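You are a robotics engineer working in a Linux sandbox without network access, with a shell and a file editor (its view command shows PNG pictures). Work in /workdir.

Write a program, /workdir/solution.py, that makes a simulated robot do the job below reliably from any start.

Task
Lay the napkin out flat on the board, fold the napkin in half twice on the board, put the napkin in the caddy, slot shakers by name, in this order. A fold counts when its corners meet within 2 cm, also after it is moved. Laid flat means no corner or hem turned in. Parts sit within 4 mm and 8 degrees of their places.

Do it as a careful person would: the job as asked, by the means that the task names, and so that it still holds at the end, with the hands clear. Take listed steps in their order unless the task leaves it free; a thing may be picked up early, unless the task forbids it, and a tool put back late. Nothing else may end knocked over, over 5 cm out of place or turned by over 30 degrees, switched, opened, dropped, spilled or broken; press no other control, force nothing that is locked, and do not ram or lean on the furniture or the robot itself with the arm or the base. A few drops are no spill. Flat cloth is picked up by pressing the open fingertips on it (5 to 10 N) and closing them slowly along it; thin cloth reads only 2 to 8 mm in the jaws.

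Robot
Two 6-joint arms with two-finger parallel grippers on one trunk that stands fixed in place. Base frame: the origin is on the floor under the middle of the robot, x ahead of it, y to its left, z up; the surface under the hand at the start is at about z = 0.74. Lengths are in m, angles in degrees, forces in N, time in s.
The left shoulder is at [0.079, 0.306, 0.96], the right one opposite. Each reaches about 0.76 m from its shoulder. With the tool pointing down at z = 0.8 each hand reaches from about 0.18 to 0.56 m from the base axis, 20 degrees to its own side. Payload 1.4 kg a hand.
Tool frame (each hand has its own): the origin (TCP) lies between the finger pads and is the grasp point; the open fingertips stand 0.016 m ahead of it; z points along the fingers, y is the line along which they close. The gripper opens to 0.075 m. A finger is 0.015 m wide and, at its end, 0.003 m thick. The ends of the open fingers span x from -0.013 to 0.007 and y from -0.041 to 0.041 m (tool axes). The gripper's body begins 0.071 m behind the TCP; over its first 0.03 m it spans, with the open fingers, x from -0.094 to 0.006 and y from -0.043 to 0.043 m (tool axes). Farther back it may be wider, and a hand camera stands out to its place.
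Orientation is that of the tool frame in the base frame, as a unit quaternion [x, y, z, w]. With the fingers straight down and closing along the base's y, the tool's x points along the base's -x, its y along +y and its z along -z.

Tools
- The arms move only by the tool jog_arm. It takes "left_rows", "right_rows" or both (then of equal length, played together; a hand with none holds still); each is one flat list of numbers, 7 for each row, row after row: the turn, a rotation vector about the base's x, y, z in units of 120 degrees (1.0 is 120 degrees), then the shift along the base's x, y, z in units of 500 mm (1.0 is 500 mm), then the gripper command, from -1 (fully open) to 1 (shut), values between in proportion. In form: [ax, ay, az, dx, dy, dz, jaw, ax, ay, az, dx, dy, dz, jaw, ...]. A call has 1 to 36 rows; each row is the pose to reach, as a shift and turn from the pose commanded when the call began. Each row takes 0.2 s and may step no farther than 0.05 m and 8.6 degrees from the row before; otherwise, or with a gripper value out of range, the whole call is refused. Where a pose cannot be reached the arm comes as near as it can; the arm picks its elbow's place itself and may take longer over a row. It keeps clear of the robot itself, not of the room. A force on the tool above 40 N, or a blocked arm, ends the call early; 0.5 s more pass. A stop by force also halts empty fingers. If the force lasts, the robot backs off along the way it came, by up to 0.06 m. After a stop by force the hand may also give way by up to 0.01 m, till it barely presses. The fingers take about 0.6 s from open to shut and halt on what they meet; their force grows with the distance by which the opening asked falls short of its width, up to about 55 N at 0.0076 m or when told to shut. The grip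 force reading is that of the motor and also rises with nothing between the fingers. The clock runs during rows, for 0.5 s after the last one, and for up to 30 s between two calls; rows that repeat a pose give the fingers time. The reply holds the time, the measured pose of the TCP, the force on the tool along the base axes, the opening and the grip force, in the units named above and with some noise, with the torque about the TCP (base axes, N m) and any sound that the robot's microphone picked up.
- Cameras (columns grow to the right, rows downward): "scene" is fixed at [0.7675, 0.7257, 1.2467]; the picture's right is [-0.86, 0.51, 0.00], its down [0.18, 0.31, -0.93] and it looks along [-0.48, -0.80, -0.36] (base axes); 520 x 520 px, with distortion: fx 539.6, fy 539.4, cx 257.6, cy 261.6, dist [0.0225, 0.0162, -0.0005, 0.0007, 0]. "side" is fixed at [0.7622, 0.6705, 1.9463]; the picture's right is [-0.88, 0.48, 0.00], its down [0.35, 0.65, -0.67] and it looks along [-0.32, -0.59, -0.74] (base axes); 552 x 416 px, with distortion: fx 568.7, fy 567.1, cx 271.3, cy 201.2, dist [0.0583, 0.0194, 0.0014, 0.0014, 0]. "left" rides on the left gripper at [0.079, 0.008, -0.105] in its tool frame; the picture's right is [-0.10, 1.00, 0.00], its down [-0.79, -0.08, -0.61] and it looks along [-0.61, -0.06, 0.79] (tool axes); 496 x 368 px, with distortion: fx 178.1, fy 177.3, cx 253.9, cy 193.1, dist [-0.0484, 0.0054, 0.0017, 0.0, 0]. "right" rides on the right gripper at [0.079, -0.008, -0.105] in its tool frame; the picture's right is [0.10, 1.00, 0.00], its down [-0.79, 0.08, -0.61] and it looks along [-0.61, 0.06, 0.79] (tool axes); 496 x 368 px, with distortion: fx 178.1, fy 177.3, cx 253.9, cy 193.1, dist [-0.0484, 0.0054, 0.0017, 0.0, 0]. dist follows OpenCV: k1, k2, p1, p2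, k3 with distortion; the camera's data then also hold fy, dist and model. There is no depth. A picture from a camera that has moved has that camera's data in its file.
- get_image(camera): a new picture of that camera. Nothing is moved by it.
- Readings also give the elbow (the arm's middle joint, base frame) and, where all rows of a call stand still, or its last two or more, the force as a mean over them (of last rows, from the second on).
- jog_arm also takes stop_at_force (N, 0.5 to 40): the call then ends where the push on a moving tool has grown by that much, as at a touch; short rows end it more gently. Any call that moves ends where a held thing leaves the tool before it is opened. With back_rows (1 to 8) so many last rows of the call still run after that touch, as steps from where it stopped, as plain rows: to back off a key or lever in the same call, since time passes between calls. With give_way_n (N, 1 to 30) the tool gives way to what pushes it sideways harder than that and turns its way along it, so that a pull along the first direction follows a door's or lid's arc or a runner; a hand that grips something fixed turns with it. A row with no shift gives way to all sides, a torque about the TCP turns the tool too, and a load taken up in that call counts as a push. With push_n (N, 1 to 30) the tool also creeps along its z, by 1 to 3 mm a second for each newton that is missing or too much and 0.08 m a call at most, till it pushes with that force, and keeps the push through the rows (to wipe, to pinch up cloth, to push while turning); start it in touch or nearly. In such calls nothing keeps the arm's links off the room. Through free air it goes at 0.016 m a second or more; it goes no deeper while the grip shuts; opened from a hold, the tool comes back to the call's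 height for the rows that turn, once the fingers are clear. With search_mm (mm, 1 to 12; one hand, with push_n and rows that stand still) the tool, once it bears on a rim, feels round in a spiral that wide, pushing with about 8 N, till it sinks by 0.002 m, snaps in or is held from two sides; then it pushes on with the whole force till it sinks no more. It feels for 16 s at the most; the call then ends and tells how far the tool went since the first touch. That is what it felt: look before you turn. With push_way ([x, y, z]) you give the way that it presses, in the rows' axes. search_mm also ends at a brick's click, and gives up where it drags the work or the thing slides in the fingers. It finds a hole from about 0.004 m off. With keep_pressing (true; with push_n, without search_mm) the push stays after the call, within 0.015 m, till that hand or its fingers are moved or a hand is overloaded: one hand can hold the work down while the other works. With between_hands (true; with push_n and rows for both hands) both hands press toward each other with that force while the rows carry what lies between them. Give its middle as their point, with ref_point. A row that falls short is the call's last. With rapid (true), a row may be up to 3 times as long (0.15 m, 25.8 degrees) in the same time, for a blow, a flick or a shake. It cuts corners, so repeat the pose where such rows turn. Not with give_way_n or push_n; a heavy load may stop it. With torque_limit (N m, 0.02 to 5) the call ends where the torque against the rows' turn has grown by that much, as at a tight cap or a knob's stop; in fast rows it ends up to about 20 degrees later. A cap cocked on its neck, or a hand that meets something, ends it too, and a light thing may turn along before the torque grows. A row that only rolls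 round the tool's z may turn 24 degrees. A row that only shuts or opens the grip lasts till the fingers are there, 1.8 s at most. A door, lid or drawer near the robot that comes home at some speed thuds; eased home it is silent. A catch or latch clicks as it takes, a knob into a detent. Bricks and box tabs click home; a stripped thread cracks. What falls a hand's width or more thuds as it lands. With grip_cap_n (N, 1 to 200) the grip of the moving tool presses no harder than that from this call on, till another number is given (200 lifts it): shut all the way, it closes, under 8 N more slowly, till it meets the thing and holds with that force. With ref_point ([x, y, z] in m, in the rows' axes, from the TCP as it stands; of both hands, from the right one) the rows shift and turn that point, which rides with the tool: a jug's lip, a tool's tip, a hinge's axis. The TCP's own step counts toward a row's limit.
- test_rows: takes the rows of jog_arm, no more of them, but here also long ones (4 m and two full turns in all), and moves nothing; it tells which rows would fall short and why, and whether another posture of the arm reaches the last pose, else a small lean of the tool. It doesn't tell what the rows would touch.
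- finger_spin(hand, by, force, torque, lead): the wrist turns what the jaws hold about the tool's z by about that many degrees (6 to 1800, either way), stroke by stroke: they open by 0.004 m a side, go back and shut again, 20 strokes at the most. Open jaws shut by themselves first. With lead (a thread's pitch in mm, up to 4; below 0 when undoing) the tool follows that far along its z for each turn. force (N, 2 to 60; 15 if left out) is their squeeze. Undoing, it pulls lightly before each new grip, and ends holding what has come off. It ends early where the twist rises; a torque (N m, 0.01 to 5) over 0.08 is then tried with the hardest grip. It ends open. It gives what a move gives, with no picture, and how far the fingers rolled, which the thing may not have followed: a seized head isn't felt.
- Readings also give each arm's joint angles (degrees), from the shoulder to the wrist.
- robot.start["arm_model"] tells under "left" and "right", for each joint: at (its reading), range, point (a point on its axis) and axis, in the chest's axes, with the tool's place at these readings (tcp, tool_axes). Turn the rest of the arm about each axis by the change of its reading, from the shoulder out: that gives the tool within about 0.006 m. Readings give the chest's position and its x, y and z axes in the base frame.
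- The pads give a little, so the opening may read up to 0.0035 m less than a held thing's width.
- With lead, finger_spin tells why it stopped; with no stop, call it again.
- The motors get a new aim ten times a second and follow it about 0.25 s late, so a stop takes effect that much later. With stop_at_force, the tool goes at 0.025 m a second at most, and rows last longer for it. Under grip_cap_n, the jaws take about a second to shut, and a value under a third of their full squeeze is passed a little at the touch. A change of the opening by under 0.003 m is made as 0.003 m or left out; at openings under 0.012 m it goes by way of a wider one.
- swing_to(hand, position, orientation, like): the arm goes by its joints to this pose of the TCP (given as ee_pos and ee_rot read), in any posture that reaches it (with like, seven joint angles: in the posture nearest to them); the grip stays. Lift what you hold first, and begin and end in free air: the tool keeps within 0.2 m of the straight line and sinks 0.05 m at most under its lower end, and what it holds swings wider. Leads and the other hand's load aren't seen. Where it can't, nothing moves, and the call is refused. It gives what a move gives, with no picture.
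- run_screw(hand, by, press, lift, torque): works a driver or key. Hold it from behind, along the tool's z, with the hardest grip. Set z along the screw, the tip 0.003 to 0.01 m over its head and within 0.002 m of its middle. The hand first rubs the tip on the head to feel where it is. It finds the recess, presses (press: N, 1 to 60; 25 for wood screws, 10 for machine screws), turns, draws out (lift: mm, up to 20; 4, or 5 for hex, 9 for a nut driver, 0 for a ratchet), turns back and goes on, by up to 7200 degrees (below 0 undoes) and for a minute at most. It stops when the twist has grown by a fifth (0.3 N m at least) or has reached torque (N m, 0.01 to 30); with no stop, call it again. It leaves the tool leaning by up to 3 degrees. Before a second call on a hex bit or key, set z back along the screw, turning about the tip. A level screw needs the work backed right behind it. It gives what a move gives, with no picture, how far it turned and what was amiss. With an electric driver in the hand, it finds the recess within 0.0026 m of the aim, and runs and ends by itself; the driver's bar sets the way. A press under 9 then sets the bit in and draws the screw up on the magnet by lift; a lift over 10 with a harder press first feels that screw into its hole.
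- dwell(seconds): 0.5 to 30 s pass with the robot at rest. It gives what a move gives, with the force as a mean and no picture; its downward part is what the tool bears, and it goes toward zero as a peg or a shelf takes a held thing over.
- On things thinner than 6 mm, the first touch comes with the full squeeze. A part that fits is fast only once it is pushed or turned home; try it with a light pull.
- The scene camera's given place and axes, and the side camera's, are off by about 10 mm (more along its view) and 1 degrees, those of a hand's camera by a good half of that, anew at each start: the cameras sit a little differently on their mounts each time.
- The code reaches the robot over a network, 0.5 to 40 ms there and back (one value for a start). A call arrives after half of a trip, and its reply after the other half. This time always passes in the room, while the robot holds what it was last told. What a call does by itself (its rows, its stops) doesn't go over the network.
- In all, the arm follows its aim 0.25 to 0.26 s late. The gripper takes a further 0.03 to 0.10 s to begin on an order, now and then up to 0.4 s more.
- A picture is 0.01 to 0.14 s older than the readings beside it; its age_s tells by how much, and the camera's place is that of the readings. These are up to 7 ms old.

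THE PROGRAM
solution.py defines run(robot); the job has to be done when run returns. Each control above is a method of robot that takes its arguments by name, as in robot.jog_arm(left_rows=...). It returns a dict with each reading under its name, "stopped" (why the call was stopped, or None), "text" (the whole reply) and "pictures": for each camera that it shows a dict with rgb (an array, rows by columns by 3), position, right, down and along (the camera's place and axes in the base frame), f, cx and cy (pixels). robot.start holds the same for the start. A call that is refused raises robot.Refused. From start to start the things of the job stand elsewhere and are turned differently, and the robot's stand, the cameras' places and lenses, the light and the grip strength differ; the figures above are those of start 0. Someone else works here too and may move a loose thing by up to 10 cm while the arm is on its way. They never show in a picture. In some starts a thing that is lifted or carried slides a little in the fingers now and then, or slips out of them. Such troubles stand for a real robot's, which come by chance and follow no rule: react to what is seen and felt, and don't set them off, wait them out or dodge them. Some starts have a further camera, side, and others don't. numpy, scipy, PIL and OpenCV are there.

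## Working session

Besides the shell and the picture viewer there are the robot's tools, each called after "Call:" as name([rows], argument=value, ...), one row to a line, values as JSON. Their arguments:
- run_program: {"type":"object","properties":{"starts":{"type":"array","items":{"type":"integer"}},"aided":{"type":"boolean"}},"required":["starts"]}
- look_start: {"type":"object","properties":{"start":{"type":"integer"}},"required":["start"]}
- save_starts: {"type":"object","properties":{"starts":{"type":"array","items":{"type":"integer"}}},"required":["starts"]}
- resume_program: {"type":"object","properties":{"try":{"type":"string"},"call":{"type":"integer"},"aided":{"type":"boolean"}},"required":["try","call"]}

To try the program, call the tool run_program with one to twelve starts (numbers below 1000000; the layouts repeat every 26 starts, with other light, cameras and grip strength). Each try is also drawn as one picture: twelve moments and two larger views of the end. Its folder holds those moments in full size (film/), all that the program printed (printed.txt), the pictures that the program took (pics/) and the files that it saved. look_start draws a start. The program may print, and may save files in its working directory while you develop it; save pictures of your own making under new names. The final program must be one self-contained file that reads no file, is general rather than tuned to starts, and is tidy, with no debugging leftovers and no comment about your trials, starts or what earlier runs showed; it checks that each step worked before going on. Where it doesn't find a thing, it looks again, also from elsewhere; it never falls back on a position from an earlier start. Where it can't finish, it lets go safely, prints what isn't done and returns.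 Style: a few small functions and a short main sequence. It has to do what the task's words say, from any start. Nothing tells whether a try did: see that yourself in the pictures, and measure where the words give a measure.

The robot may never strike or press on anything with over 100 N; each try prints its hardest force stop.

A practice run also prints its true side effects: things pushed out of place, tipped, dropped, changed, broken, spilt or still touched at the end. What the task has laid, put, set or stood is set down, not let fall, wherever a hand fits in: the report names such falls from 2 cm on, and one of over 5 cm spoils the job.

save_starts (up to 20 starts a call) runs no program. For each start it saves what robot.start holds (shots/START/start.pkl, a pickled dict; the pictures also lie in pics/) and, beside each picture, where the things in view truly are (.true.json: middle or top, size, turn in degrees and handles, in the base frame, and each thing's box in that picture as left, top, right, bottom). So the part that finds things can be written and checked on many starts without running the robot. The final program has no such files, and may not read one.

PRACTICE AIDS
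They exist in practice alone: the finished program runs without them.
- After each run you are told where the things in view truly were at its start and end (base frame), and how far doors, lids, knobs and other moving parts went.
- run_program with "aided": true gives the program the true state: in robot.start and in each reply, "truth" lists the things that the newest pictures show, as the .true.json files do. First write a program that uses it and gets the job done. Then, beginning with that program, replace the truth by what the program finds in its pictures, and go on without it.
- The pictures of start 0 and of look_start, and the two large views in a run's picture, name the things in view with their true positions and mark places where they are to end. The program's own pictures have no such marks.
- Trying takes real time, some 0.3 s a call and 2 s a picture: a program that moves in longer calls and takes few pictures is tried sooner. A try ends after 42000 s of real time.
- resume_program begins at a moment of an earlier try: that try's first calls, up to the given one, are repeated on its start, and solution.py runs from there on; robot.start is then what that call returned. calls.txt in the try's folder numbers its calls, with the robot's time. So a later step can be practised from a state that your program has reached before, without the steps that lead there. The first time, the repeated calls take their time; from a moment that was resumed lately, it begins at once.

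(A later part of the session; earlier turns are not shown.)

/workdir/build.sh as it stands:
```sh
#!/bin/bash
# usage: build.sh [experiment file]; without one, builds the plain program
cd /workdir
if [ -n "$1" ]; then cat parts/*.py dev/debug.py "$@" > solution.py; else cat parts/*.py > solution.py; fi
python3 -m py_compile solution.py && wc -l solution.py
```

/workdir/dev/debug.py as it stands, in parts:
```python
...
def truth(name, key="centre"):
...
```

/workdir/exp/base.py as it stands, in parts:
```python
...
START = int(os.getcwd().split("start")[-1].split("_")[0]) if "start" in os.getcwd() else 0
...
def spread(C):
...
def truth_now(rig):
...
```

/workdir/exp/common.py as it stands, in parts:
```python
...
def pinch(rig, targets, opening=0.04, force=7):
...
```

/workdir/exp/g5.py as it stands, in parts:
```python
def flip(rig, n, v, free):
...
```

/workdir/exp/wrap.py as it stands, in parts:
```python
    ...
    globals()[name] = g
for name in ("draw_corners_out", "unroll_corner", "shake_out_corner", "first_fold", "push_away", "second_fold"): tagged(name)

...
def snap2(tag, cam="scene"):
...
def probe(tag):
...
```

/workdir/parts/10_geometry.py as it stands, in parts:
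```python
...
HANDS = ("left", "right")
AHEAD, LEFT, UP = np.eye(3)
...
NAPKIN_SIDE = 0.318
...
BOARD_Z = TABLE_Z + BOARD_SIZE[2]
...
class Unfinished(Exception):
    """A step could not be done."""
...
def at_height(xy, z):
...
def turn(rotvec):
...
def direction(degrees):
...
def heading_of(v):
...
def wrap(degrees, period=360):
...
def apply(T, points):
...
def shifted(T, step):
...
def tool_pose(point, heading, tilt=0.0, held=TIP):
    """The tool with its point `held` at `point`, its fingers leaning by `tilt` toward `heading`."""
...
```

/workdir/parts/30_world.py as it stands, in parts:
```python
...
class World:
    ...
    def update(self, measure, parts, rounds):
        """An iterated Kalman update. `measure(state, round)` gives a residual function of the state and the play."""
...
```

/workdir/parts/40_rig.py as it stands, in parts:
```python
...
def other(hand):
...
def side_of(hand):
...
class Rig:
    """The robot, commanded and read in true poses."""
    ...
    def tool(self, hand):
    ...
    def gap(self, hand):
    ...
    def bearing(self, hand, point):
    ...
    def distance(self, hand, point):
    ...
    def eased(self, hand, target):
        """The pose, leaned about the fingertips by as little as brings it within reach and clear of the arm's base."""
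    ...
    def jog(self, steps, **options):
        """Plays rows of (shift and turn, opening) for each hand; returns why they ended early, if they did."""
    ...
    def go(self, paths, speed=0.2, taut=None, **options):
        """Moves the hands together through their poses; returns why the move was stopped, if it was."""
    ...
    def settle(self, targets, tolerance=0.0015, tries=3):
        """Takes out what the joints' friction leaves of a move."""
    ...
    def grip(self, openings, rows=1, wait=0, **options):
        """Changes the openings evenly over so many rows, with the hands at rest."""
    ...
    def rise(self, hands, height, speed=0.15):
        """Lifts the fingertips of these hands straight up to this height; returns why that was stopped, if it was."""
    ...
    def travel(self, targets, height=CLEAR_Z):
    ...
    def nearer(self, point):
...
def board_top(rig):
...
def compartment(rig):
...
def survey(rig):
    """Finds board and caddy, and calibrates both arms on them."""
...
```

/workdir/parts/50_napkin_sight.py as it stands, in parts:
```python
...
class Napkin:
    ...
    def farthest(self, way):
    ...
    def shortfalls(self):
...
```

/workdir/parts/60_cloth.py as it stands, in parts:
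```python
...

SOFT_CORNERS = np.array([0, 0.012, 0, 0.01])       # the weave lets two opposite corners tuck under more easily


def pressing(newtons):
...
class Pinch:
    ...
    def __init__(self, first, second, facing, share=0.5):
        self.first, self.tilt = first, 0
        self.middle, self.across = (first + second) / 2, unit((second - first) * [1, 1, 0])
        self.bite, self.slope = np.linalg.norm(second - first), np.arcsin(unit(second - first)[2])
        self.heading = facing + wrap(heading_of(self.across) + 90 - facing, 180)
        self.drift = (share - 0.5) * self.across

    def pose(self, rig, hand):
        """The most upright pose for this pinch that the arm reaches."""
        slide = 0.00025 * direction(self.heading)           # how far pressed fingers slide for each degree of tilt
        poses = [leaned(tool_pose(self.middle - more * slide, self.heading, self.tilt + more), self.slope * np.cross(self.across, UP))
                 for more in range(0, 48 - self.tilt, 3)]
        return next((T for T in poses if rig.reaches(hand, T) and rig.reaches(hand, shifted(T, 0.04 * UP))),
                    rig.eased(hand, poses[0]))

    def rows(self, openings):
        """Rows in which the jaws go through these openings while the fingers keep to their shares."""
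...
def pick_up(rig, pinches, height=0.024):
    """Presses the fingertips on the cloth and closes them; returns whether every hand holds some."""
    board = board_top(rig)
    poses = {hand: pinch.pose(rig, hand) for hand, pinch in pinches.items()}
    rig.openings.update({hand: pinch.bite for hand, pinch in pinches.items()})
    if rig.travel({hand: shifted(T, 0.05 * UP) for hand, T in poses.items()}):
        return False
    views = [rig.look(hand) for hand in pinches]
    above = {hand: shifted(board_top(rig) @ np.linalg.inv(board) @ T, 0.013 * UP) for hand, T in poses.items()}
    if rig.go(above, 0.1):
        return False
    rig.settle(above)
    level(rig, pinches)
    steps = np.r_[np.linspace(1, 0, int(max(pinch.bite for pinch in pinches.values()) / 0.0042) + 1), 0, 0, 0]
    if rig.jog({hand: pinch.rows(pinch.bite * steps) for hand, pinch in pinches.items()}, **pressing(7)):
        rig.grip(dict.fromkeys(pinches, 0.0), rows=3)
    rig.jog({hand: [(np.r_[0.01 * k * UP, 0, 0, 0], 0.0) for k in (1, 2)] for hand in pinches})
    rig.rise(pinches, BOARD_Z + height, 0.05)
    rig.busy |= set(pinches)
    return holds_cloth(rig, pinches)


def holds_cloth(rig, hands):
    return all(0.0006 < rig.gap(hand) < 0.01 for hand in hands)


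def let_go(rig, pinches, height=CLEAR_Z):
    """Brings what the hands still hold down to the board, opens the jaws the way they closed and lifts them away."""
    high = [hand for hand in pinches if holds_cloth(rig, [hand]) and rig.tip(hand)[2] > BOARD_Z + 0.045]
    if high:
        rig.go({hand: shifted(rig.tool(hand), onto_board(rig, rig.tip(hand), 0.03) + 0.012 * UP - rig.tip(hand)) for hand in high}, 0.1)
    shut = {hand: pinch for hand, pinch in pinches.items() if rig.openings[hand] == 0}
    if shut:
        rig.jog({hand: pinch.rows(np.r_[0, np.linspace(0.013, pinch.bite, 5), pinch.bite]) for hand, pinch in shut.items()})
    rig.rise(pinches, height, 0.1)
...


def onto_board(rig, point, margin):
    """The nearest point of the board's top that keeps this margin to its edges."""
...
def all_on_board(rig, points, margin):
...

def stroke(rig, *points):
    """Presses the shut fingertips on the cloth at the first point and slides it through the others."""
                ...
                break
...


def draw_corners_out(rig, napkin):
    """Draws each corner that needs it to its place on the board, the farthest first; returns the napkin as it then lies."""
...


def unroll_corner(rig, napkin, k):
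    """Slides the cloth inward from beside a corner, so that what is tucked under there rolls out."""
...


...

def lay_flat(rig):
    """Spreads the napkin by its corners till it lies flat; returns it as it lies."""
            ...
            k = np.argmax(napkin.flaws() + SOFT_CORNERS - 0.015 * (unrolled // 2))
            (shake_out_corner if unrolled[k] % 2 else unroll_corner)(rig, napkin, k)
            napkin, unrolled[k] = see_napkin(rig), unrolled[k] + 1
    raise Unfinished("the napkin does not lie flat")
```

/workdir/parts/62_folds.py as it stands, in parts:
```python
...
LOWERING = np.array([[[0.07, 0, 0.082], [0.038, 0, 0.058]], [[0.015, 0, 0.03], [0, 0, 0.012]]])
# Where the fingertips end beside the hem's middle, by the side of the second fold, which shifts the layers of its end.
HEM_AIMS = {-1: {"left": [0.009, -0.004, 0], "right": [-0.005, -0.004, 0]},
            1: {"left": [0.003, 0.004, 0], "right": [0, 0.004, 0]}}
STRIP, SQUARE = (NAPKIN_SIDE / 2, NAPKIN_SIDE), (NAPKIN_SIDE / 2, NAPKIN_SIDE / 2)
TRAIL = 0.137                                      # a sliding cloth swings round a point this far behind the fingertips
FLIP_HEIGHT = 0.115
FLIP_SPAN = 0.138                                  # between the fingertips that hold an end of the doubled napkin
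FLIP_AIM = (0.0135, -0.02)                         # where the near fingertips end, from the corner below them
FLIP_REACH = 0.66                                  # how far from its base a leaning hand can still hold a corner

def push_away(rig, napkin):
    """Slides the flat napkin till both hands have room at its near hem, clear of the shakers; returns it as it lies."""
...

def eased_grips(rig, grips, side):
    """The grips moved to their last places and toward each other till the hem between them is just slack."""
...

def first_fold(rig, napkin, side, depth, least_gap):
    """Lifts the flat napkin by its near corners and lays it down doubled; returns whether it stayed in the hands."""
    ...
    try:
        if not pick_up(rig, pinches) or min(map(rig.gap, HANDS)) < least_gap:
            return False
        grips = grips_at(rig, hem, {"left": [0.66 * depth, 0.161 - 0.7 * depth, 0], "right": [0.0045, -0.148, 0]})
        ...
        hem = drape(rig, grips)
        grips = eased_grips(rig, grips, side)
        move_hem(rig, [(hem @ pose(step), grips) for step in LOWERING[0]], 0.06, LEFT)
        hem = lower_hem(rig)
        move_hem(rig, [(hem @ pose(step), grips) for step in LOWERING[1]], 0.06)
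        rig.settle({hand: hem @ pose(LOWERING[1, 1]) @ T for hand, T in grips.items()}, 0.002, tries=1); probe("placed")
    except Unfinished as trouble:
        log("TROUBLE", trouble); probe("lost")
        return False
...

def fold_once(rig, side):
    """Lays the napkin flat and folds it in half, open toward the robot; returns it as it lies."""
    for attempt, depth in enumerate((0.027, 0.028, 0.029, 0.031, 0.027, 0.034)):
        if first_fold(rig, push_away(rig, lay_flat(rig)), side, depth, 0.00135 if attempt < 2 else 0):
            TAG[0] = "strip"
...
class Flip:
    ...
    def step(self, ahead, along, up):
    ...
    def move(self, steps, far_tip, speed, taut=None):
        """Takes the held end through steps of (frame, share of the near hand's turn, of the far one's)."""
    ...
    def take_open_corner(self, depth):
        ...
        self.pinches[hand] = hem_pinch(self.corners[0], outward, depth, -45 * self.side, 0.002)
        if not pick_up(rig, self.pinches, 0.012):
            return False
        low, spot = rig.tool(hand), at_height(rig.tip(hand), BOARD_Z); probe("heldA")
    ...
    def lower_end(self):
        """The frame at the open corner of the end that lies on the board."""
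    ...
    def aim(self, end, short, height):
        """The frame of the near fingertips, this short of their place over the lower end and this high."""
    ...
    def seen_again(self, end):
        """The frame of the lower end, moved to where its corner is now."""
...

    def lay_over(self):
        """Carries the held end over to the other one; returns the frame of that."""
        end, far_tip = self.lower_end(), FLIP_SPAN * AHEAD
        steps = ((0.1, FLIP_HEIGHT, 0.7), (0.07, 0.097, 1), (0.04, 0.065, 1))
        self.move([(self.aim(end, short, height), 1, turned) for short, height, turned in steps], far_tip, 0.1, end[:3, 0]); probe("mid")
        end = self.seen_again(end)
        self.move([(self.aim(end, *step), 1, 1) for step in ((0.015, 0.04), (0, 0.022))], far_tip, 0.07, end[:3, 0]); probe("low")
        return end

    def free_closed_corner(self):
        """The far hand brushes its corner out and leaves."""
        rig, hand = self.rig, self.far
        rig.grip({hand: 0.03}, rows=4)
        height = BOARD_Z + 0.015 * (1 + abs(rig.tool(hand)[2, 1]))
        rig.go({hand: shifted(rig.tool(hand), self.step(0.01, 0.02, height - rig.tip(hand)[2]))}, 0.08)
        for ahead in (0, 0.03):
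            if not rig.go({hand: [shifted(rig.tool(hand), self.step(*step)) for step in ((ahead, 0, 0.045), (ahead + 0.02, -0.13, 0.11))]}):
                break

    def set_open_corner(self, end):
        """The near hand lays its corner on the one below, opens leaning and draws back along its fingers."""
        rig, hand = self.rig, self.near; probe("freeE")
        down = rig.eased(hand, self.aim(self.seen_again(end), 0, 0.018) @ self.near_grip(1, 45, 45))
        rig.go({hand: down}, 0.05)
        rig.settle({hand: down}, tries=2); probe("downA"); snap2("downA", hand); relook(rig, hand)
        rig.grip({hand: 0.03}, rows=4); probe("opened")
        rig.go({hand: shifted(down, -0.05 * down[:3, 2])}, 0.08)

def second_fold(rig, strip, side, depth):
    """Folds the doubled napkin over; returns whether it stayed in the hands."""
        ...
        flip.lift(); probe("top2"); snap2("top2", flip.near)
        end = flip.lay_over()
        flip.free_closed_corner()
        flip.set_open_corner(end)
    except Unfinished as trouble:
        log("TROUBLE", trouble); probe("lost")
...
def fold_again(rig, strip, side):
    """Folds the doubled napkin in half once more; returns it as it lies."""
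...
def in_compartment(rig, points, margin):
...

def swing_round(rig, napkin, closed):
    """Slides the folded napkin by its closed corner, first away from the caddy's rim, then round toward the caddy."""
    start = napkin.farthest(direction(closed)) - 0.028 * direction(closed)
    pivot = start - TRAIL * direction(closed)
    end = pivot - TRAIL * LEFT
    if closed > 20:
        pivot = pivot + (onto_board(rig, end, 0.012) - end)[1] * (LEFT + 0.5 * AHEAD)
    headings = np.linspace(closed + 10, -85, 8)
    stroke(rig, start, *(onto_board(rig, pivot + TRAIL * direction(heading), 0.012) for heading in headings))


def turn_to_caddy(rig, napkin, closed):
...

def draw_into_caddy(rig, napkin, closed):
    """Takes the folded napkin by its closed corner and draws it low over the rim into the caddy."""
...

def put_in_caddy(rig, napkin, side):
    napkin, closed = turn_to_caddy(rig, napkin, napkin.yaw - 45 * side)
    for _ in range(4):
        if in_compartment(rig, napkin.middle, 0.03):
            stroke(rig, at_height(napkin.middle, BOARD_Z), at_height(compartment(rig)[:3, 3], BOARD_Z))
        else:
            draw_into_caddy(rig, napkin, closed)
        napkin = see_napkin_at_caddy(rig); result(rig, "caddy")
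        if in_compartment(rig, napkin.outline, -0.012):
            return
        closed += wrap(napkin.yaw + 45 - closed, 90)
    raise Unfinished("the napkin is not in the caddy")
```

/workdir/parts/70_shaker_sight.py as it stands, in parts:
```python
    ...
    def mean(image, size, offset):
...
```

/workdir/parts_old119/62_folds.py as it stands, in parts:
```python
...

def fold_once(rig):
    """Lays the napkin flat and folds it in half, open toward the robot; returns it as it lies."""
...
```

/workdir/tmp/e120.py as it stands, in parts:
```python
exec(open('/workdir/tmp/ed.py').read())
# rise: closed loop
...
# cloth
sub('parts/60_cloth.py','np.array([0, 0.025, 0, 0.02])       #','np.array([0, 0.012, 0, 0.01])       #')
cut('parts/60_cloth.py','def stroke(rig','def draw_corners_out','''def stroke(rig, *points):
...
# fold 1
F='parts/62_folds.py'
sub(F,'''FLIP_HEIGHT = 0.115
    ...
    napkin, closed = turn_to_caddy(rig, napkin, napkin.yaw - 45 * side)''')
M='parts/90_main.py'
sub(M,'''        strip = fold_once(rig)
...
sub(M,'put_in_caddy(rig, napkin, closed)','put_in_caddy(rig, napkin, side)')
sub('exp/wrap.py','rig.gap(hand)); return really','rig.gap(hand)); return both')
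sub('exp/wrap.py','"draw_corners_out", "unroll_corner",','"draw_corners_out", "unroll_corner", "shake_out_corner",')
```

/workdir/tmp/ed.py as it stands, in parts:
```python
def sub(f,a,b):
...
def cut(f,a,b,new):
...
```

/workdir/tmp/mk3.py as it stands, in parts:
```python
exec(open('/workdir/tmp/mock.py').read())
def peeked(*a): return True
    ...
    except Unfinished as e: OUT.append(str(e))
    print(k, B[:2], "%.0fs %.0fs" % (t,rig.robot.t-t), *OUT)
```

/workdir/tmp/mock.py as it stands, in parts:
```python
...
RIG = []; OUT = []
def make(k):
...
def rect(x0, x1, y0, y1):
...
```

```bash
cd /workdir; cp -r parts parts_old120; cat tmp/ed.py; cat tmp/mock.py | head -70; sed -n 1,60p parts/80_shakers.py
```

```text
def sub(f,a,b):
    f='/workdir/'+f; s=open(f).read(); assert s.count(a)==1,(f,a,s.count(a)); open(f,'w').write(s.replace(a,b))
def cut(f,a,b,new):
    f='/workdir/'+f; s=open(f).read(); i=s.index(a); j=s.index(b,i) if b else len(s); open(f,'w').write(s[:i]+new+s[j:])
"""Ideal kinematic stand-in for the robot: catches errors and tells leans and misses."""
import glob, pickle, json, sys, os, time
for f in sorted(glob.glob('/workdir/parts/*.py')): exec(open(f).read())
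np.set_printoptions(suppress=True, linewidth=200, precision=3)
def log(*a): VERB and print("   ", *a)
VERB = 0
def probe(tag):
    r = RIG[0]; OUT.append("%s[%s]" % (tag, " ".join("%s%d" % (h[0], round(np.degrees(np.arccos(min(1, -r.tool(h)[2, 2]))))) + ("!%d" % (1000 * r.robot.miss[h]) if r.robot.miss[h] > 0.002 else "") for h in HANDS)))
    r.robot.miss = dict.fromkeys(HANDS, 0)
def snap2(*a): pass
def rocked(*a): pass
class Fake:
    def __init__(s, k):
        s.start = pickle.load(open(f'/workdir/shots/{k}/start.pkl', 'rb')); s.r = dict(s.start); s.miss = dict.fromkeys(HANDS, 0); s.t = 0
        s.arms = {h: Arm(s.start["arm_model"][h], s.start["chest position"]) for h in HANDS}
    def jog_arm(s, **kw):
        s.r = dict(s.r, stopped=None, text="")
        for h in HANDS:
            if h + "_rows" in kw:
                rows = np.reshape(kw[h + "_rows"], (-1, 7)); assert len(rows) <= 36; A = pose(s.r[h + "_ee_pos"], Rotation.from_quat(s.r[h + "_ee_rot"]).as_matrix()); n = len(rows)
                for row in rows[::-3][::-1]:
                    T = nudged(A, np.r_[row[3:6] * 0.5, np.radians(row[:3] * 120)]); q, m = s.arms[h].solve(T); s.miss[h] = max(s.miss[h], m)
                if "push_n" in kw: T[2, 3] -= apply(T, TIP)[2] - BOARD_Z
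                s.r[h + "_ee_pos"], s.r[h + "_ee_rot"] = T[:3, 3], Rotation.from_matrix(T[:3, :3]).as_quat()
                s.r[h + "_joint angles"] = np.insert(np.degrees(q), 2, 0); s.r[h + "_finger_gap"] = max((1 - row[6]) / 2 * 0.075, 0.003)
        s.t += 0.2 * n + 0.5
        return s.r
    def test_rows(s, **kw): return dict(text="every row is in reach")
RIG = []; OUT = []
def make(k):
    rig = Rig(Fake(k)); T = {}; RIG[:] = [rig]; OUT[:] = []
    for f in glob.glob(f'/workdir/shots/{k}/pics/*.true.json'):
        for t in json.load(open(f))['things']: T.setdefault(t['name'], t)
    c = np.array(T['caddy'].get('top', T['caddy'].get('centre'))); c[0] += 0.036 * ('top' in T['caddy']); b = T['board'].get('top', T['board'].get('centre'))
    rig.world.reset("board", b); rig.world.reset("caddy", c); rig.look = lambda *a, **k: None; rig.things = T
    return rig
def rect(x0, x1, y0, y1):
    g = Grid(((x0 + x1) / 2, (y0 + y1) / 2), (0.5, 0.5), 0.001)
    return Napkin((g.xy[..., 0] > x0) & (g.xy[..., 0] < x1) & (g.xy[..., 1] > y0) & (g.xy[..., 1] < y1), g, BOARD_Z)
SEEN = [None]
def napkin_on_board(rig, views): return SEEN[0]


# ---------------------------------------------------------------- handling the shakers

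GRIP_DEPTH = 0.012                                 # how far below its top a shaker is held
SHAKER_GRIP = 35
CARRY_Z = 0.9
# Where a shaker is tried in its slot, ahead of the hand and to its left, till it sinks in.
TRIALS = np.array([[1, 0, 0], [5, 0, 0], [-3, 0, 0], [1, 3.5, 0], [1, -3.5, 0]]) / 1000


def grip_poses(rig, hand, top, tilt, offsets):
    """Those poses for holding a standing shaker that the hand can take; `offsets` turn it from facing straight out."""
    poses = (tool_pose(top - GRIP_DEPTH * UP, rig.bearing(hand, top) + offset, tilt, held=np.zeros(3)) for offset in offsets)
    return [T for T in poses if all(rig.reaches(hand, shifted(T, z * UP)) for z in (0.04, 0)) and rig.allows(hand, T)]


def least_tilt(rig, hand, tops, most=54):
    """The least tilt with which the hand can hold a shaker at all these places; close to its base it leans inward."""
    distances = [rig.distance(hand, top) for top in tops]
    if min(distances) < 0.215:
        tilts, offsets = range(0, -31, -6), (0, 105, -105)
    else:
        tilts, offsets = range(3 * max(int((max(distances) - 0.52) / 0.012), 0), most + 1, 3), (0,)
    return next((tilt for tilt in tilts if all(grip_poses(rig, hand, top, tilt, offsets) for top in tops)), None)


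def roomiest_grip(rig, hand, top, tilt, neighbours):
    """The pose for holding a shaker that keeps the fingers off its neighbours, or None."""
    def room(T):
        fingers = apply(T, [[-0.004, -0.032, 0], [-0.004, 0.032, 0]])
        return min([0.036] + [np.linalg.norm((finger - beside)[:2]) for finger in fingers for beside in neighbours])
    return max(grip_poses(rig, hand, top, tilt, sorted(range(-105, 106, 15), key=abs)), key=room, default=None)


def holds_shaker(rig, hand):
    return 0.03 < rig.gap(hand) < 0.04


def clamp(rig, hand):
    """Shuts the hand; returns whether it holds a shaker, and takes it away again if not."""
    rig.grip({hand: 0.0}, grip_cap_n=SHAKER_GRIP)
    rig.grip({hand: 0.0}, rows=3)
    if not holds_shaker(rig, hand):
        release(rig, hand, 0.058)
    return holds_shaker(rig, hand)


def release(rig, hand, opening=0.044):
    rig.loads.pop(hand, None)
    rig.grip({hand: opening})
    rig.grip({hand: opening}, rows=2)
    rig.rise([hand], CLEAR_Z, 0.08)


def note_load(rig, hand, shaker):
    """Notes where the held shaker is in the hand; the jaws have centred it between them."""
    top = apply(np.linalg.inv(rig.tool(hand)), shaker.top) * [1, 0, 1]
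    axis = unit(shaker.axis @ rig.tool(hand)[:3, :3] * [1, 0, 1])
    ring = [SHAKER_RADIUS * (np.cos(a) * LEFT + np.sin(a) * np.cross(axis, LEFT)) for a in np.arange(8) * np.pi / 4]
```

```bash
cd /workdir; cat > tmp/e121.py <<'E'
exec(open('/workdir/tmp/ed.py').read())
f='parts/60_cloth.py'
sub(f,'''SOFT_CORNERS = np.array([0, 0.012, 0, 0.01])       # the weave lets two opposite corners tuck under more easily
''','''SOFT_CORNERS = np.array([0, 0.012, 0, 0.01])       # the weave lets two opposite corners tuck under more easily
LIGHT_GRIP = 1.5                                   # lets the cloth run through the jaws
''')
sub(f,'''        self.first, self.tilt = first, 0
''','''        self.hold = 0.0
''')
sub(f,'''self.heading, self.tilt + more), self.slope * np.cross(self.across, UP))
                 for more in range(0, 48 - self.tilt, 3)]''','''self.heading, more), self.slope * np.cross(self.across, UP))
                 for more in range(0, 48, 3)]''')
sub(f,'''    if rig.jog({hand: pinch.rows(pinch.bite * steps) for hand, pinch in pinches.items()}, **pressing(7)):
        rig.grip(dict.fromkeys(pinches, 0.0), rows=3)
    rig.jog({hand: [(np.r_[0.01 * k * UP, 0, 0, 0], 0.0) for k in (1, 2)] for hand in pinches})
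''','''    if rig.jog({hand: pinch.rows(pinch.hold + (pinch.bite - pinch.hold) * steps) for hand, pinch in pinches.items()}, **pressing(7)):
        rig.grip({hand: pinch.hold for hand, pinch in pinches.items()}, rows=3)
    rig.jog({hand: [(np.r_[0.01 * k * UP, 0, 0, 0], pinch.hold) for k in (1, 2)] for hand, pinch in pinches.items()})
''')
sub(f,'''    return all(0.0006 < rig.gap(hand) < 0.01 for hand in hands)
''','''    return all(max(0.0006, rig.openings[hand] + 0.00015) < rig.gap(hand) < 0.0075 for hand in hands)


def slip_off(rig, hand, tips):
    """Eases the grip and draws the fingertips through these points, so that the held corner runs out of the jaws flat."""
    T, tip = rig.tool(hand), rig.tip(hand)
    if LIGHT_GRIP: rig.grip({hand: rig.openings[hand]}, rows=3, grip_cap_n=LIGHT_GRIP)
    slipping(rig, hand, [shifted(T, point - tip) for point in tips])
    rig.grip({hand: 0.02}, rows=2, grip_cap_n=200)
''')
sub(f,'if rig.openings[hand] == 0}','if rig.openings[hand] < 0.005}')
cut(f,'def stroke(rig','def draw_corners_out','''def stroke(rig, start, *legs, turning=0):
    """Presses the shut fingertips on the cloth and slides it along legs of one or more points; returns where they ended."""
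    points = np.vstack([start, *legs])
    hand = min(HANDS, key=lambda hand: max(rig.distance(hand, point) for point in points))
    far = max(points, key=lambda point: rig.distance(hand, point))
    heading = 0 if rig.distance(hand, far) < 0.58 else rig.bearing(hand, far) - 90 * side_of(hand)
    if turning:
        heading = rig.bearing(hand, points.mean(0)) - turning / 2
    above = {hand: shifted(rig.eased(hand, tool_pose(far + 0.015 * UP, heading)), start - far)}
    rig.openings[hand] = 0.0
    if not rig.travel(above):
        rig.settle(above, 0.002)
        rig.grip({hand: 0.0}, rows=8, **pressing(5))
        for leg in map(np.atleast_2d, legs):
            rolls = np.radians(np.linspace(0, -turning, len(leg) + 1)[1:])
            path = [shifted(rig.tool(hand), (point - rig.tip(hand)) * [1, 1, 0]) @ pose(0, turn(roll * UP)) for point, roll in zip(leg, rolls)]
            if rig.go({hand: path}, 0.06, **pressing(3)) or \\
                    rig.go({hand: shifted(rig.tool(hand), (leg[-1] - rig.tip(hand)) * [0.7, 0.7, 0])}, 0.06, **pressing(3)):
                break
    end = rig.tip(hand)
    rig.rise([hand], BOARD_Z + 0.03, 0.08)
    return end


''')
cut(f,'def unroll_corner','def lay_flat','''def unroll_corner(rig, napkin, k, tries):
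    """Slides a corner out over the board's edge, if there is room, and inward, so that what is tucked under there rolls out."""
    hems = [napkin.corners[(k + step) % 4] - napkin.corners[k] for step in (1, -1)]
    hems = [board_top(rig)[:3, :3] @ direction(90 * round(heading_of(hem) / 90)) for hem in hems]
    which = np.argmax(napkin.shortfalls()[[k, k - 1]] + 0.012 * np.array([1 - tries % 2, tries % 2]))
    inward, start = hems[which], napkin.corners[k] + 0.052 * hems[which] + 0.035 * hems[1 - which]
    edge = onto_board(rig, start - 0.3 * inward, 0.009); log("unroll", k, which, mm(napkin.shortfalls()), mm(edge))
    if inward[1] < 0.5 and edge[0] > 0.2 and rig.distance(rig.nearer(edge), edge) < 0.57:
        stroke(rig, start, edge, edge + 0.1 * inward)
    else:
        stroke(rig, start, start + 0.09 * inward)


''')
sub(f,'''            (shake_out_corner if unrolled[k] % 2 else unroll_corner)(rig, napkin, k)
''','''            unroll_corner(rig, napkin, k, unrolled[k])
''')

f='parts/62_folds.py'
cut(f,'# Where the fingertips end beside','STRIP, SQUARE','')
sub(f,'''FLIP_AIM = (0.0135, -0.02)                         # where the near fingertips end, from the corner below them
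''','''FLIP_AIM = (0.02, -0.018)                          # where the near fingertips come down, from the corner below them
''')
cut(f,'def eased_grips','def first_fold','')
sub(f,'def first_fold(rig, napkin, side, depth, least_gap):','def first_fold(rig, napkin, depth, least_gap):')
sub(f,'''    try:
        if not pick_up(rig, pinches) or min''','''    pinches["left"].hold = HOLDS[0]
    try:
        if not pick_up(rig, pinches) or min''')
sub(f,'''        grips = eased_grips(rig, grips, side)
''','''        grips["left"] = shifted(grips["left"], -0.008 * LEFT)
''')
sub(f,'''0.002, tries=1); probe("placed")
''','''0.002, tries=1); probe("placed")
        slip_off(rig, "left", apply(hem, [[0.004, 0.15, 0.014], [0.004, 0.19, 0.014]]))
''')
sub(f,'def fold_once(rig, side):','def fold_once(rig):')
sub(f,'push_away(rig, lay_flat(rig)), side, depth,','push_away(rig, lay_flat(rig)), depth,')
sub(f,'''        if not pick_up(rig, self.pinches, 0.012):
''','''        self.pinches[hand].hold = HOLDS[1]
        if not pick_up(rig, self.pinches, 0.012):
''')
cut(f,'    def lay_over(self):','def second_fold','''    def lay_over(self):
        """Carries the held end over to the other one; returns the frame of that."""
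        span = np.linalg.norm(self.rig.tip(self.far) - self.rig.tip(self.near))
        end = self.lower_end()
        steps = ((0.1, FLIP_HEIGHT, 0.7), (0.07, 0.097, 1), (0.04, 0.065, 1))
        self.move([(self.aim(end, short, height), 1, turned) for short, height, turned in steps], FLIP_SPAN * AHEAD, 0.1, end[:3, 0]); probe("mid")
        end, far_tip = self.seen_again(end), ((span + NAPKIN_SIDE / 2) / 2 - FLIP_AIM[0]) * AHEAD; log("far tip", mm(far_tip), round(span, 3))
        self.move([(self.aim(end, *step), 1, 1) for step in ((0.015, 0.04), (0, 0.02))], far_tip, 0.07)
        end = self.seen_again(end)
        self.move([(self.aim(end, 0, 0.018), 1, 1)], far_tip, 0.07); probe("low")
        return end

    def set_open_corner(self, end):
        """The near hand draws the hem out straight till its corner drops on the one below, and leaves."""
        slip_off(self.rig, self.near, apply(end, [self.step(0.006, -0.002, 0.016), self.step(-0.035, -0.002, 0.016)]))
        self.rig.rise([self.near], BOARD_Z + 0.05); probe("freeA"); snap2("freeA", self.near)

    def free_closed_corner(self):
        """The far hand brushes its corner out and leaves."""
        rig, hand = self.rig, self.far
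        rig.grip({hand: 0.03}, rows=4)
        height = BOARD_Z + 0.015 * (1 + abs(rig.tool(hand)[2, 1]))
        rig.go({hand: shifted(rig.tool(hand), self.step(0.01, 0.02, height - rig.tip(hand)[2]))}, 0.08)


''')
sub(f,'''        end = flip.lay_over()
        flip.free_closed_corner()
        flip.set_open_corner(end)
''','''        flip.set_open_corner(flip.lay_over())
        flip.free_closed_corner()
''')
cut(f,'def swing_round','def draw_into_caddy','''def swing_round(rig, napkin, closed):
    """Slides the folded napkin by its closed corner away from the caddy's rim and round; returns where that corner went."""
    start = napkin.farthest(direction(closed)) - 0.028 * direction(closed)
    pivot = start - TRAIL * direction(closed)
    end = pivot + TRAIL * direction(SWUNG)
    pivot = pivot + max((onto_board(rig, end, 0.06) - end)[1], 0) * (LEFT + 0.5 * AHEAD)
    arc = [onto_board(rig, pivot + TRAIL * direction(heading), 0.03) for heading in np.linspace(closed, SWUNG, 8)]
    return stroke(rig, start, arc, turning=SWUNG - closed)


''')
sub(f,'''FLIP_HEIGHT = 0.115
''','''SWUNG = -65                                        # where the closed corner is to point, for the way to the caddy
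FLIP_HEIGHT = 0.115
''')
cut(f,'def put_in_caddy','','''def put_in_caddy(rig, napkin, side):
    """Brings the folded napkin into the caddy with its closed corner ahead, which keeps its layers together."""
    closed = napkin.yaw - 45 * side
    for _ in range(7):
        closed += wrap(napkin.yaw + 45 - closed, 90); log("closed", round(closed), "truly", closed_truly(rig))
        corner = napkin.farthest(direction(closed))
        spot, inside = corner - 0.028 * direction(closed), at_height(compartment(rig)[:3, 3], BOARD_Z)
        if in_compartment(rig, spot, 0.02) or in_compartment(rig, napkin.middle, 0.03):
            start = napkin.middle if in_compartment(rig, napkin.middle, 0.03) else spot
            stroke(rig, start, inside + 0.9 * (start - napkin.middle))
        elif closed > -28:
            end = swing_round(rig, napkin, closed); TAG[0] = "swivelled"
            napkin = see_napkin(rig); result(rig, "swivelled")
            closed = heading_of(end - napkin.middle)
            continue
        elif not all_on_board(rig, [corner], 0.016):
            stroke(rig, napkin.middle, napkin.middle + onto_board(rig, corner, 0.03) - corner)
            napkin = see_napkin(rig)
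            continue
        else:
            draw_into_caddy(rig, napkin, closed)
        napkin = see_napkin_at_caddy(rig); result(rig, "caddy")
        if in_compartment(rig, napkin.outline, -0.012):
            return
    raise Unfinished("the napkin is not in the caddy")
''')
sub('parts/90_main.py','fold_once(rig, side)','fold_once(rig)')
sub('exp/wrap.py','"shake_out_corner", ','')
E
python3 tmp/e121.py; cat > exp/r6.py <<'E'
def clock(): log("clock", time.strftime("%H:%M:%S"), round(time.process_time()))
VARIANTS = [dict(LIGHT_GRIP=1.5, HOLDS=(0, 0)), dict(LIGHT_GRIP=3, HOLDS=(0, 0)), dict(LIGHT_GRIP=0, HOLDS=(0.0015, 0.0018)), dict(LIGHT_GRIP=2, HOLDS=(0.001, 0.001))]
def slipping(rig, hand, path):
    note = lambda: log("  slip", rig.gap(hand), rig.reading[hand + "_finger_force"], rig.reading[hand + "_contact_force"], rig.reading[other(hand) + "_contact_force"])
    note(); probe("eased")
    for k, T in enumerate([path[0], shifted(path[0], 0.4 * (path[1] - path[0])[:3, 3]), path[1]]):
        stop = rig.go({hand: T}, 0.04); note(); probe("slip%d" % k)
def experiment(robot):
    V = VARIANTS[ORDER.index(START) % 4]; log("V", V); globals().update(V)
    CAP[0] = 290; WALL[0] = time.time() + 42 * 60; clock()
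    rig = Rig(robot); survey(rig); RIG[:] = [rig]
    side = 1 if board_top(rig)[1, 3] > 0.055 else -1; log("side", side)
    n = fold_once(rig); clock(); CAP[0] = 400
    try: n = fold_again(rig, n, side)
    finally: clock()
    if spread(truth("napkin", "own_corners")) > 70: return
    TAG[0] = "carry"; put_in_caddy(rig, n, side)
    log("in caddy", mm(apply(np.linalg.inv(compartment(rig)), truth_now(rig)))); clock()
ORDER = [3250 + L for L in (0, 1, 2, 3, 6, 7, 11, 9, 14, 19, 23, 22)]
E
./build.sh exp/base.py exp/wrap.py exp/r6.py
cat > tmp/mk4.py <<'E'
exec(open('/workdir/tmp/mock.py').read())
def peeked(*a): return True
def closed_truly(r): return 0
def mm(v): return (np.asarray(v) * 1000).round().astype(int).tolist()
def result(*a): pass
HOLDS=(0.001,0.001)
def slipping(rig,hand,path): rig.go({hand:path},0.04); probe("slip")
_l=level
def level(rig,hands,rows=10):
    for h in hands: rig.robot.r[h+"_torque"]=np.zeros(3)
    _l(rig,hands,rows)
def log(*a):
    if a[0] in ("unroll","TROUBLE"): OUT.append(str(a[-1]).replace(' ',''))
TAG=[0]
def relook(*a): pass
for k in map(int,sys.argv[1].split(',')):
    rig = make(k); B = board_top(rig)[:3, 3]
    p = [max(B[0]-0.129,0.345),B[1]-0.005]; strip = rect(p[0], p[0] + 0.15, p[1] - 0.16, p[1] + 0.16)
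    full=rect(max(B[0]-0.16,0.255),max(B[0]+0.16,0.573),B[1]-0.16,B[1]+0.16)
    for c,t in ((1,0),(1,1),(3,0),(3,1)): unroll_corner(rig,full,c,t); probe("un")
    napkin_on_board=lambda rig,views: strip
    assert first_fold(rig,full,0.027,0); probe("f1")
    def napkin_on_board(rig, views):
        if len(rig.busy)<2: return strip
        if not hasattr(rig,"yy"):
            rig.s=-1 if rig.tip("right")[0]<rig.tip("left")[0] else 1; t=rig.tip(HANDS[::rig.s][0]); rig.yy=t[1]+rig.s*0.175; rig.xx=t[0]-0.03
        return rect(rig.xx,rig.xx+0.15,min(rig.yy,rig.yy-rig.s*0.15),max(rig.yy,rig.yy-rig.s*0.15))
    try:
        side=1 if B[1]>0.055 else -1; assert second_fold(rig,strip,side,0.03); closed=-45*side; probe("end"); t=rig.robot.t
        sq=rect(rig.xx,rig.xx+0.155,min(rig.yy,rig.yy-rig.s*0.16),max(rig.yy,rig.yy-rig.s*0.16))
        g=onto_board(rig, compartment(rig)[:3, 3] + 0.04 * AHEAD, 0.125); c=compartment(rig)[:3,3]
        see_napkin=lambda rig: rect(g[0]-0.078,g[0]+0.078,g[1]-0.078,g[1]+0.078)
        see_napkin_at_caddy=lambda rig: rect(c[0]-0.078,c[0]+0.078,c[1]-0.078,c[1]+0.078)
        put_in_caddy(rig,sq,side); probe("end")
    except Unfinished as e: OUT.append(str(e))
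    print(k, B[:2], "%.0fs %.0fs" % (t,rig.robot.t-t), *OUT)
E
python3 tmp/mk4.py 0,1,2,4,5,9,12,23
```

```text
2073 solution.py
0 [ 0.41  -0.222] 122s 34s [292,-31,762] un[l0 r0] [229,-99,762] un[l0 r0] [536,-413,762] un[l0 r3] [591,-345,762] un[l0 r15] placed[l0 r0] slip[l0 r0] f1[l0 r0] heldA[l0 r3] heldE[l21 r32] top2[l18 r32] mid[l27 r32] low[l33 r32] slip[l33 r5] freeA[l33 r6] end[l42 r6] heldC[l0 r2] carried[l0 r2] end[l0 r2]
1 [ 0.502 -0.015] 122s 35s [379,176,762] un[l0 r0] [321,108,762] un[l0 r0] [625,-206,762] un[l0 r27] [683,-138,762] un[l0 r21] placed[l0 r0] slip[l0 r0] f1[l0 r0] heldA[l0 r15] heldE[l7 r32] top2[l18 r32] mid[l21 r32] low[l24 r32] slip[l24 r32] freeA[l24 r32] end[l33 r32] heldC[l0 r2] carried[l0 r2] end[l0 r2]
2 [0.515 0.082] 123s 21s [392,273,762] un[l0 r0] [334,205,762] un[l0 r0] [638,-109,762] un[l33 r0] [696,-41,762] un[l0 r24] placed[l0 r0] slip[l0 r0] f1[l0 r0] heldA[l9 r0] heldE[l32 r12] top2[l32 r24] mid[l32 r30] low[l32 r33] slip[l32 r33] freeA[l32 r33] end[l32 r42] heldC[l0 r21] carried[l0 r21] end[l0 r21]
4 [ 0.344 -0.21 ] 118s 37s [292,-19,762] un[l0 r0] [163,-87,762] un[l0 r0] [525,-401,762] un[l0 r3] [525,-333,762] un[l0 r0] placed[l0 r0] slip[l0 r0] f1[l0 r0] heldA[l0 r3] heldE[l21 r32] top2[l21 r32] mid[l30 r32] low[l33 r32] slip[l33 r32] freeA[l33 r32] end[l42 r32] heldC[l0 r2] carried[l0 r2] end[l0 r2]
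5 [0.359 0.344] 122s 31s [292,535,762] un[l0 r0] [178,467,762] un[l0 r0] [536,153,762] un[l3 r0] [540,221,762] un[l3 r0] placed[l0 r21] slip[l0 r21] f1[l0 r27] heldA[l3 r0] heldE[l32 r39] top2[l32 r30] mid[l32 r42] low[l32 r48] slip[l16 r48] freeA[l16 r48] end[l16 r57] heldC[l2 r0] carried[l2 r0] end[l2 r0]
9 [0.441 0.137] 119s 21s [318,328,762] un[l0 r0] [260,260,762] un[l3 r0] [564,-54,762] un[l21 r0] [622,14,762] un[l21 r0] placed[l0 r0] slip[l0 r0] f1[l0 r0] heldA[l3 r0] heldE[l32 r9] top2[l32 r21] mid[l32 r27] low[l32 r33] slip[l32 r33] freeA[l32 r33] end[l32 r42] heldC[l0 r18] carried[l0 r18] end[l0 r18]
12 [ 0.509 -0.205] 119s 59s [386,-14,762] un[l0 r0] [328,-82,762] un[l0 r0] [632,-396,762] un[l0 r24] [690,-328,762] un[l0 r18] placed[l0 r0] slip[l0 r0] f1[l0 r0] heldA[l0 r3] heldE[l24 r32] top2[l24 r32] mid[l30 r32] low[l33 r32] slip[l33 r32] freeA[l33 r32] end[l42 r32] heldC[l0 r9] carried[l0 r9] end[l0 r14]
23 [ 0.346 -0.262] 120s 55s [292,-71,762] un[l0 r0] [165,-139,762] un[l0 r0] [527,-453,762] un[l0 r3] [527,-385,762] un[l0 r0] placed[l3 r0] slip[l3 r0] f1[l3 r0] heldA[l0 r3] heldE[l27 r32] top2[l18 r32] mid[l27 r32] low[l33 r32] slip[l33 r5] freeA[l33 r5] end[l42 r5] heldC[l0 r2] carried[l0 r2] end[l0 r2]
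```

```bash
cd /workdir; cat build.sh; wc -l parts/*.py exp/base.py exp/wrap.py exp/r6.py; ls runs | tail -3
```

```text
#!/bin/bash
# usage: build.sh [experiment file]; without one, builds the plain program
cd /workdir
if [ -n "$1" ]; then cat parts/*.py dev/debug.py "$@" > solution.py; else cat parts/*.py > solution.py; fi
python3 -m py_compile solution.py && wc -l solution.py
   146 parts/10_geometry.py
   213 parts/20_view.py
    96 parts/30_world.py
   258 parts/40_rig.py
   133 parts/50_napkin_sight.py
   187 parts/60_cloth.py
   340 parts/62_folds.py
   202 parts/70_shaker_sight.py
   268 parts/80_shakers.py
    27 parts/90_main.py
    26 exp/base.py
    99 exp/wrap.py
    19 exp/r6.py
  2014 total
120_start3238
120_start3243
120_start3247
```

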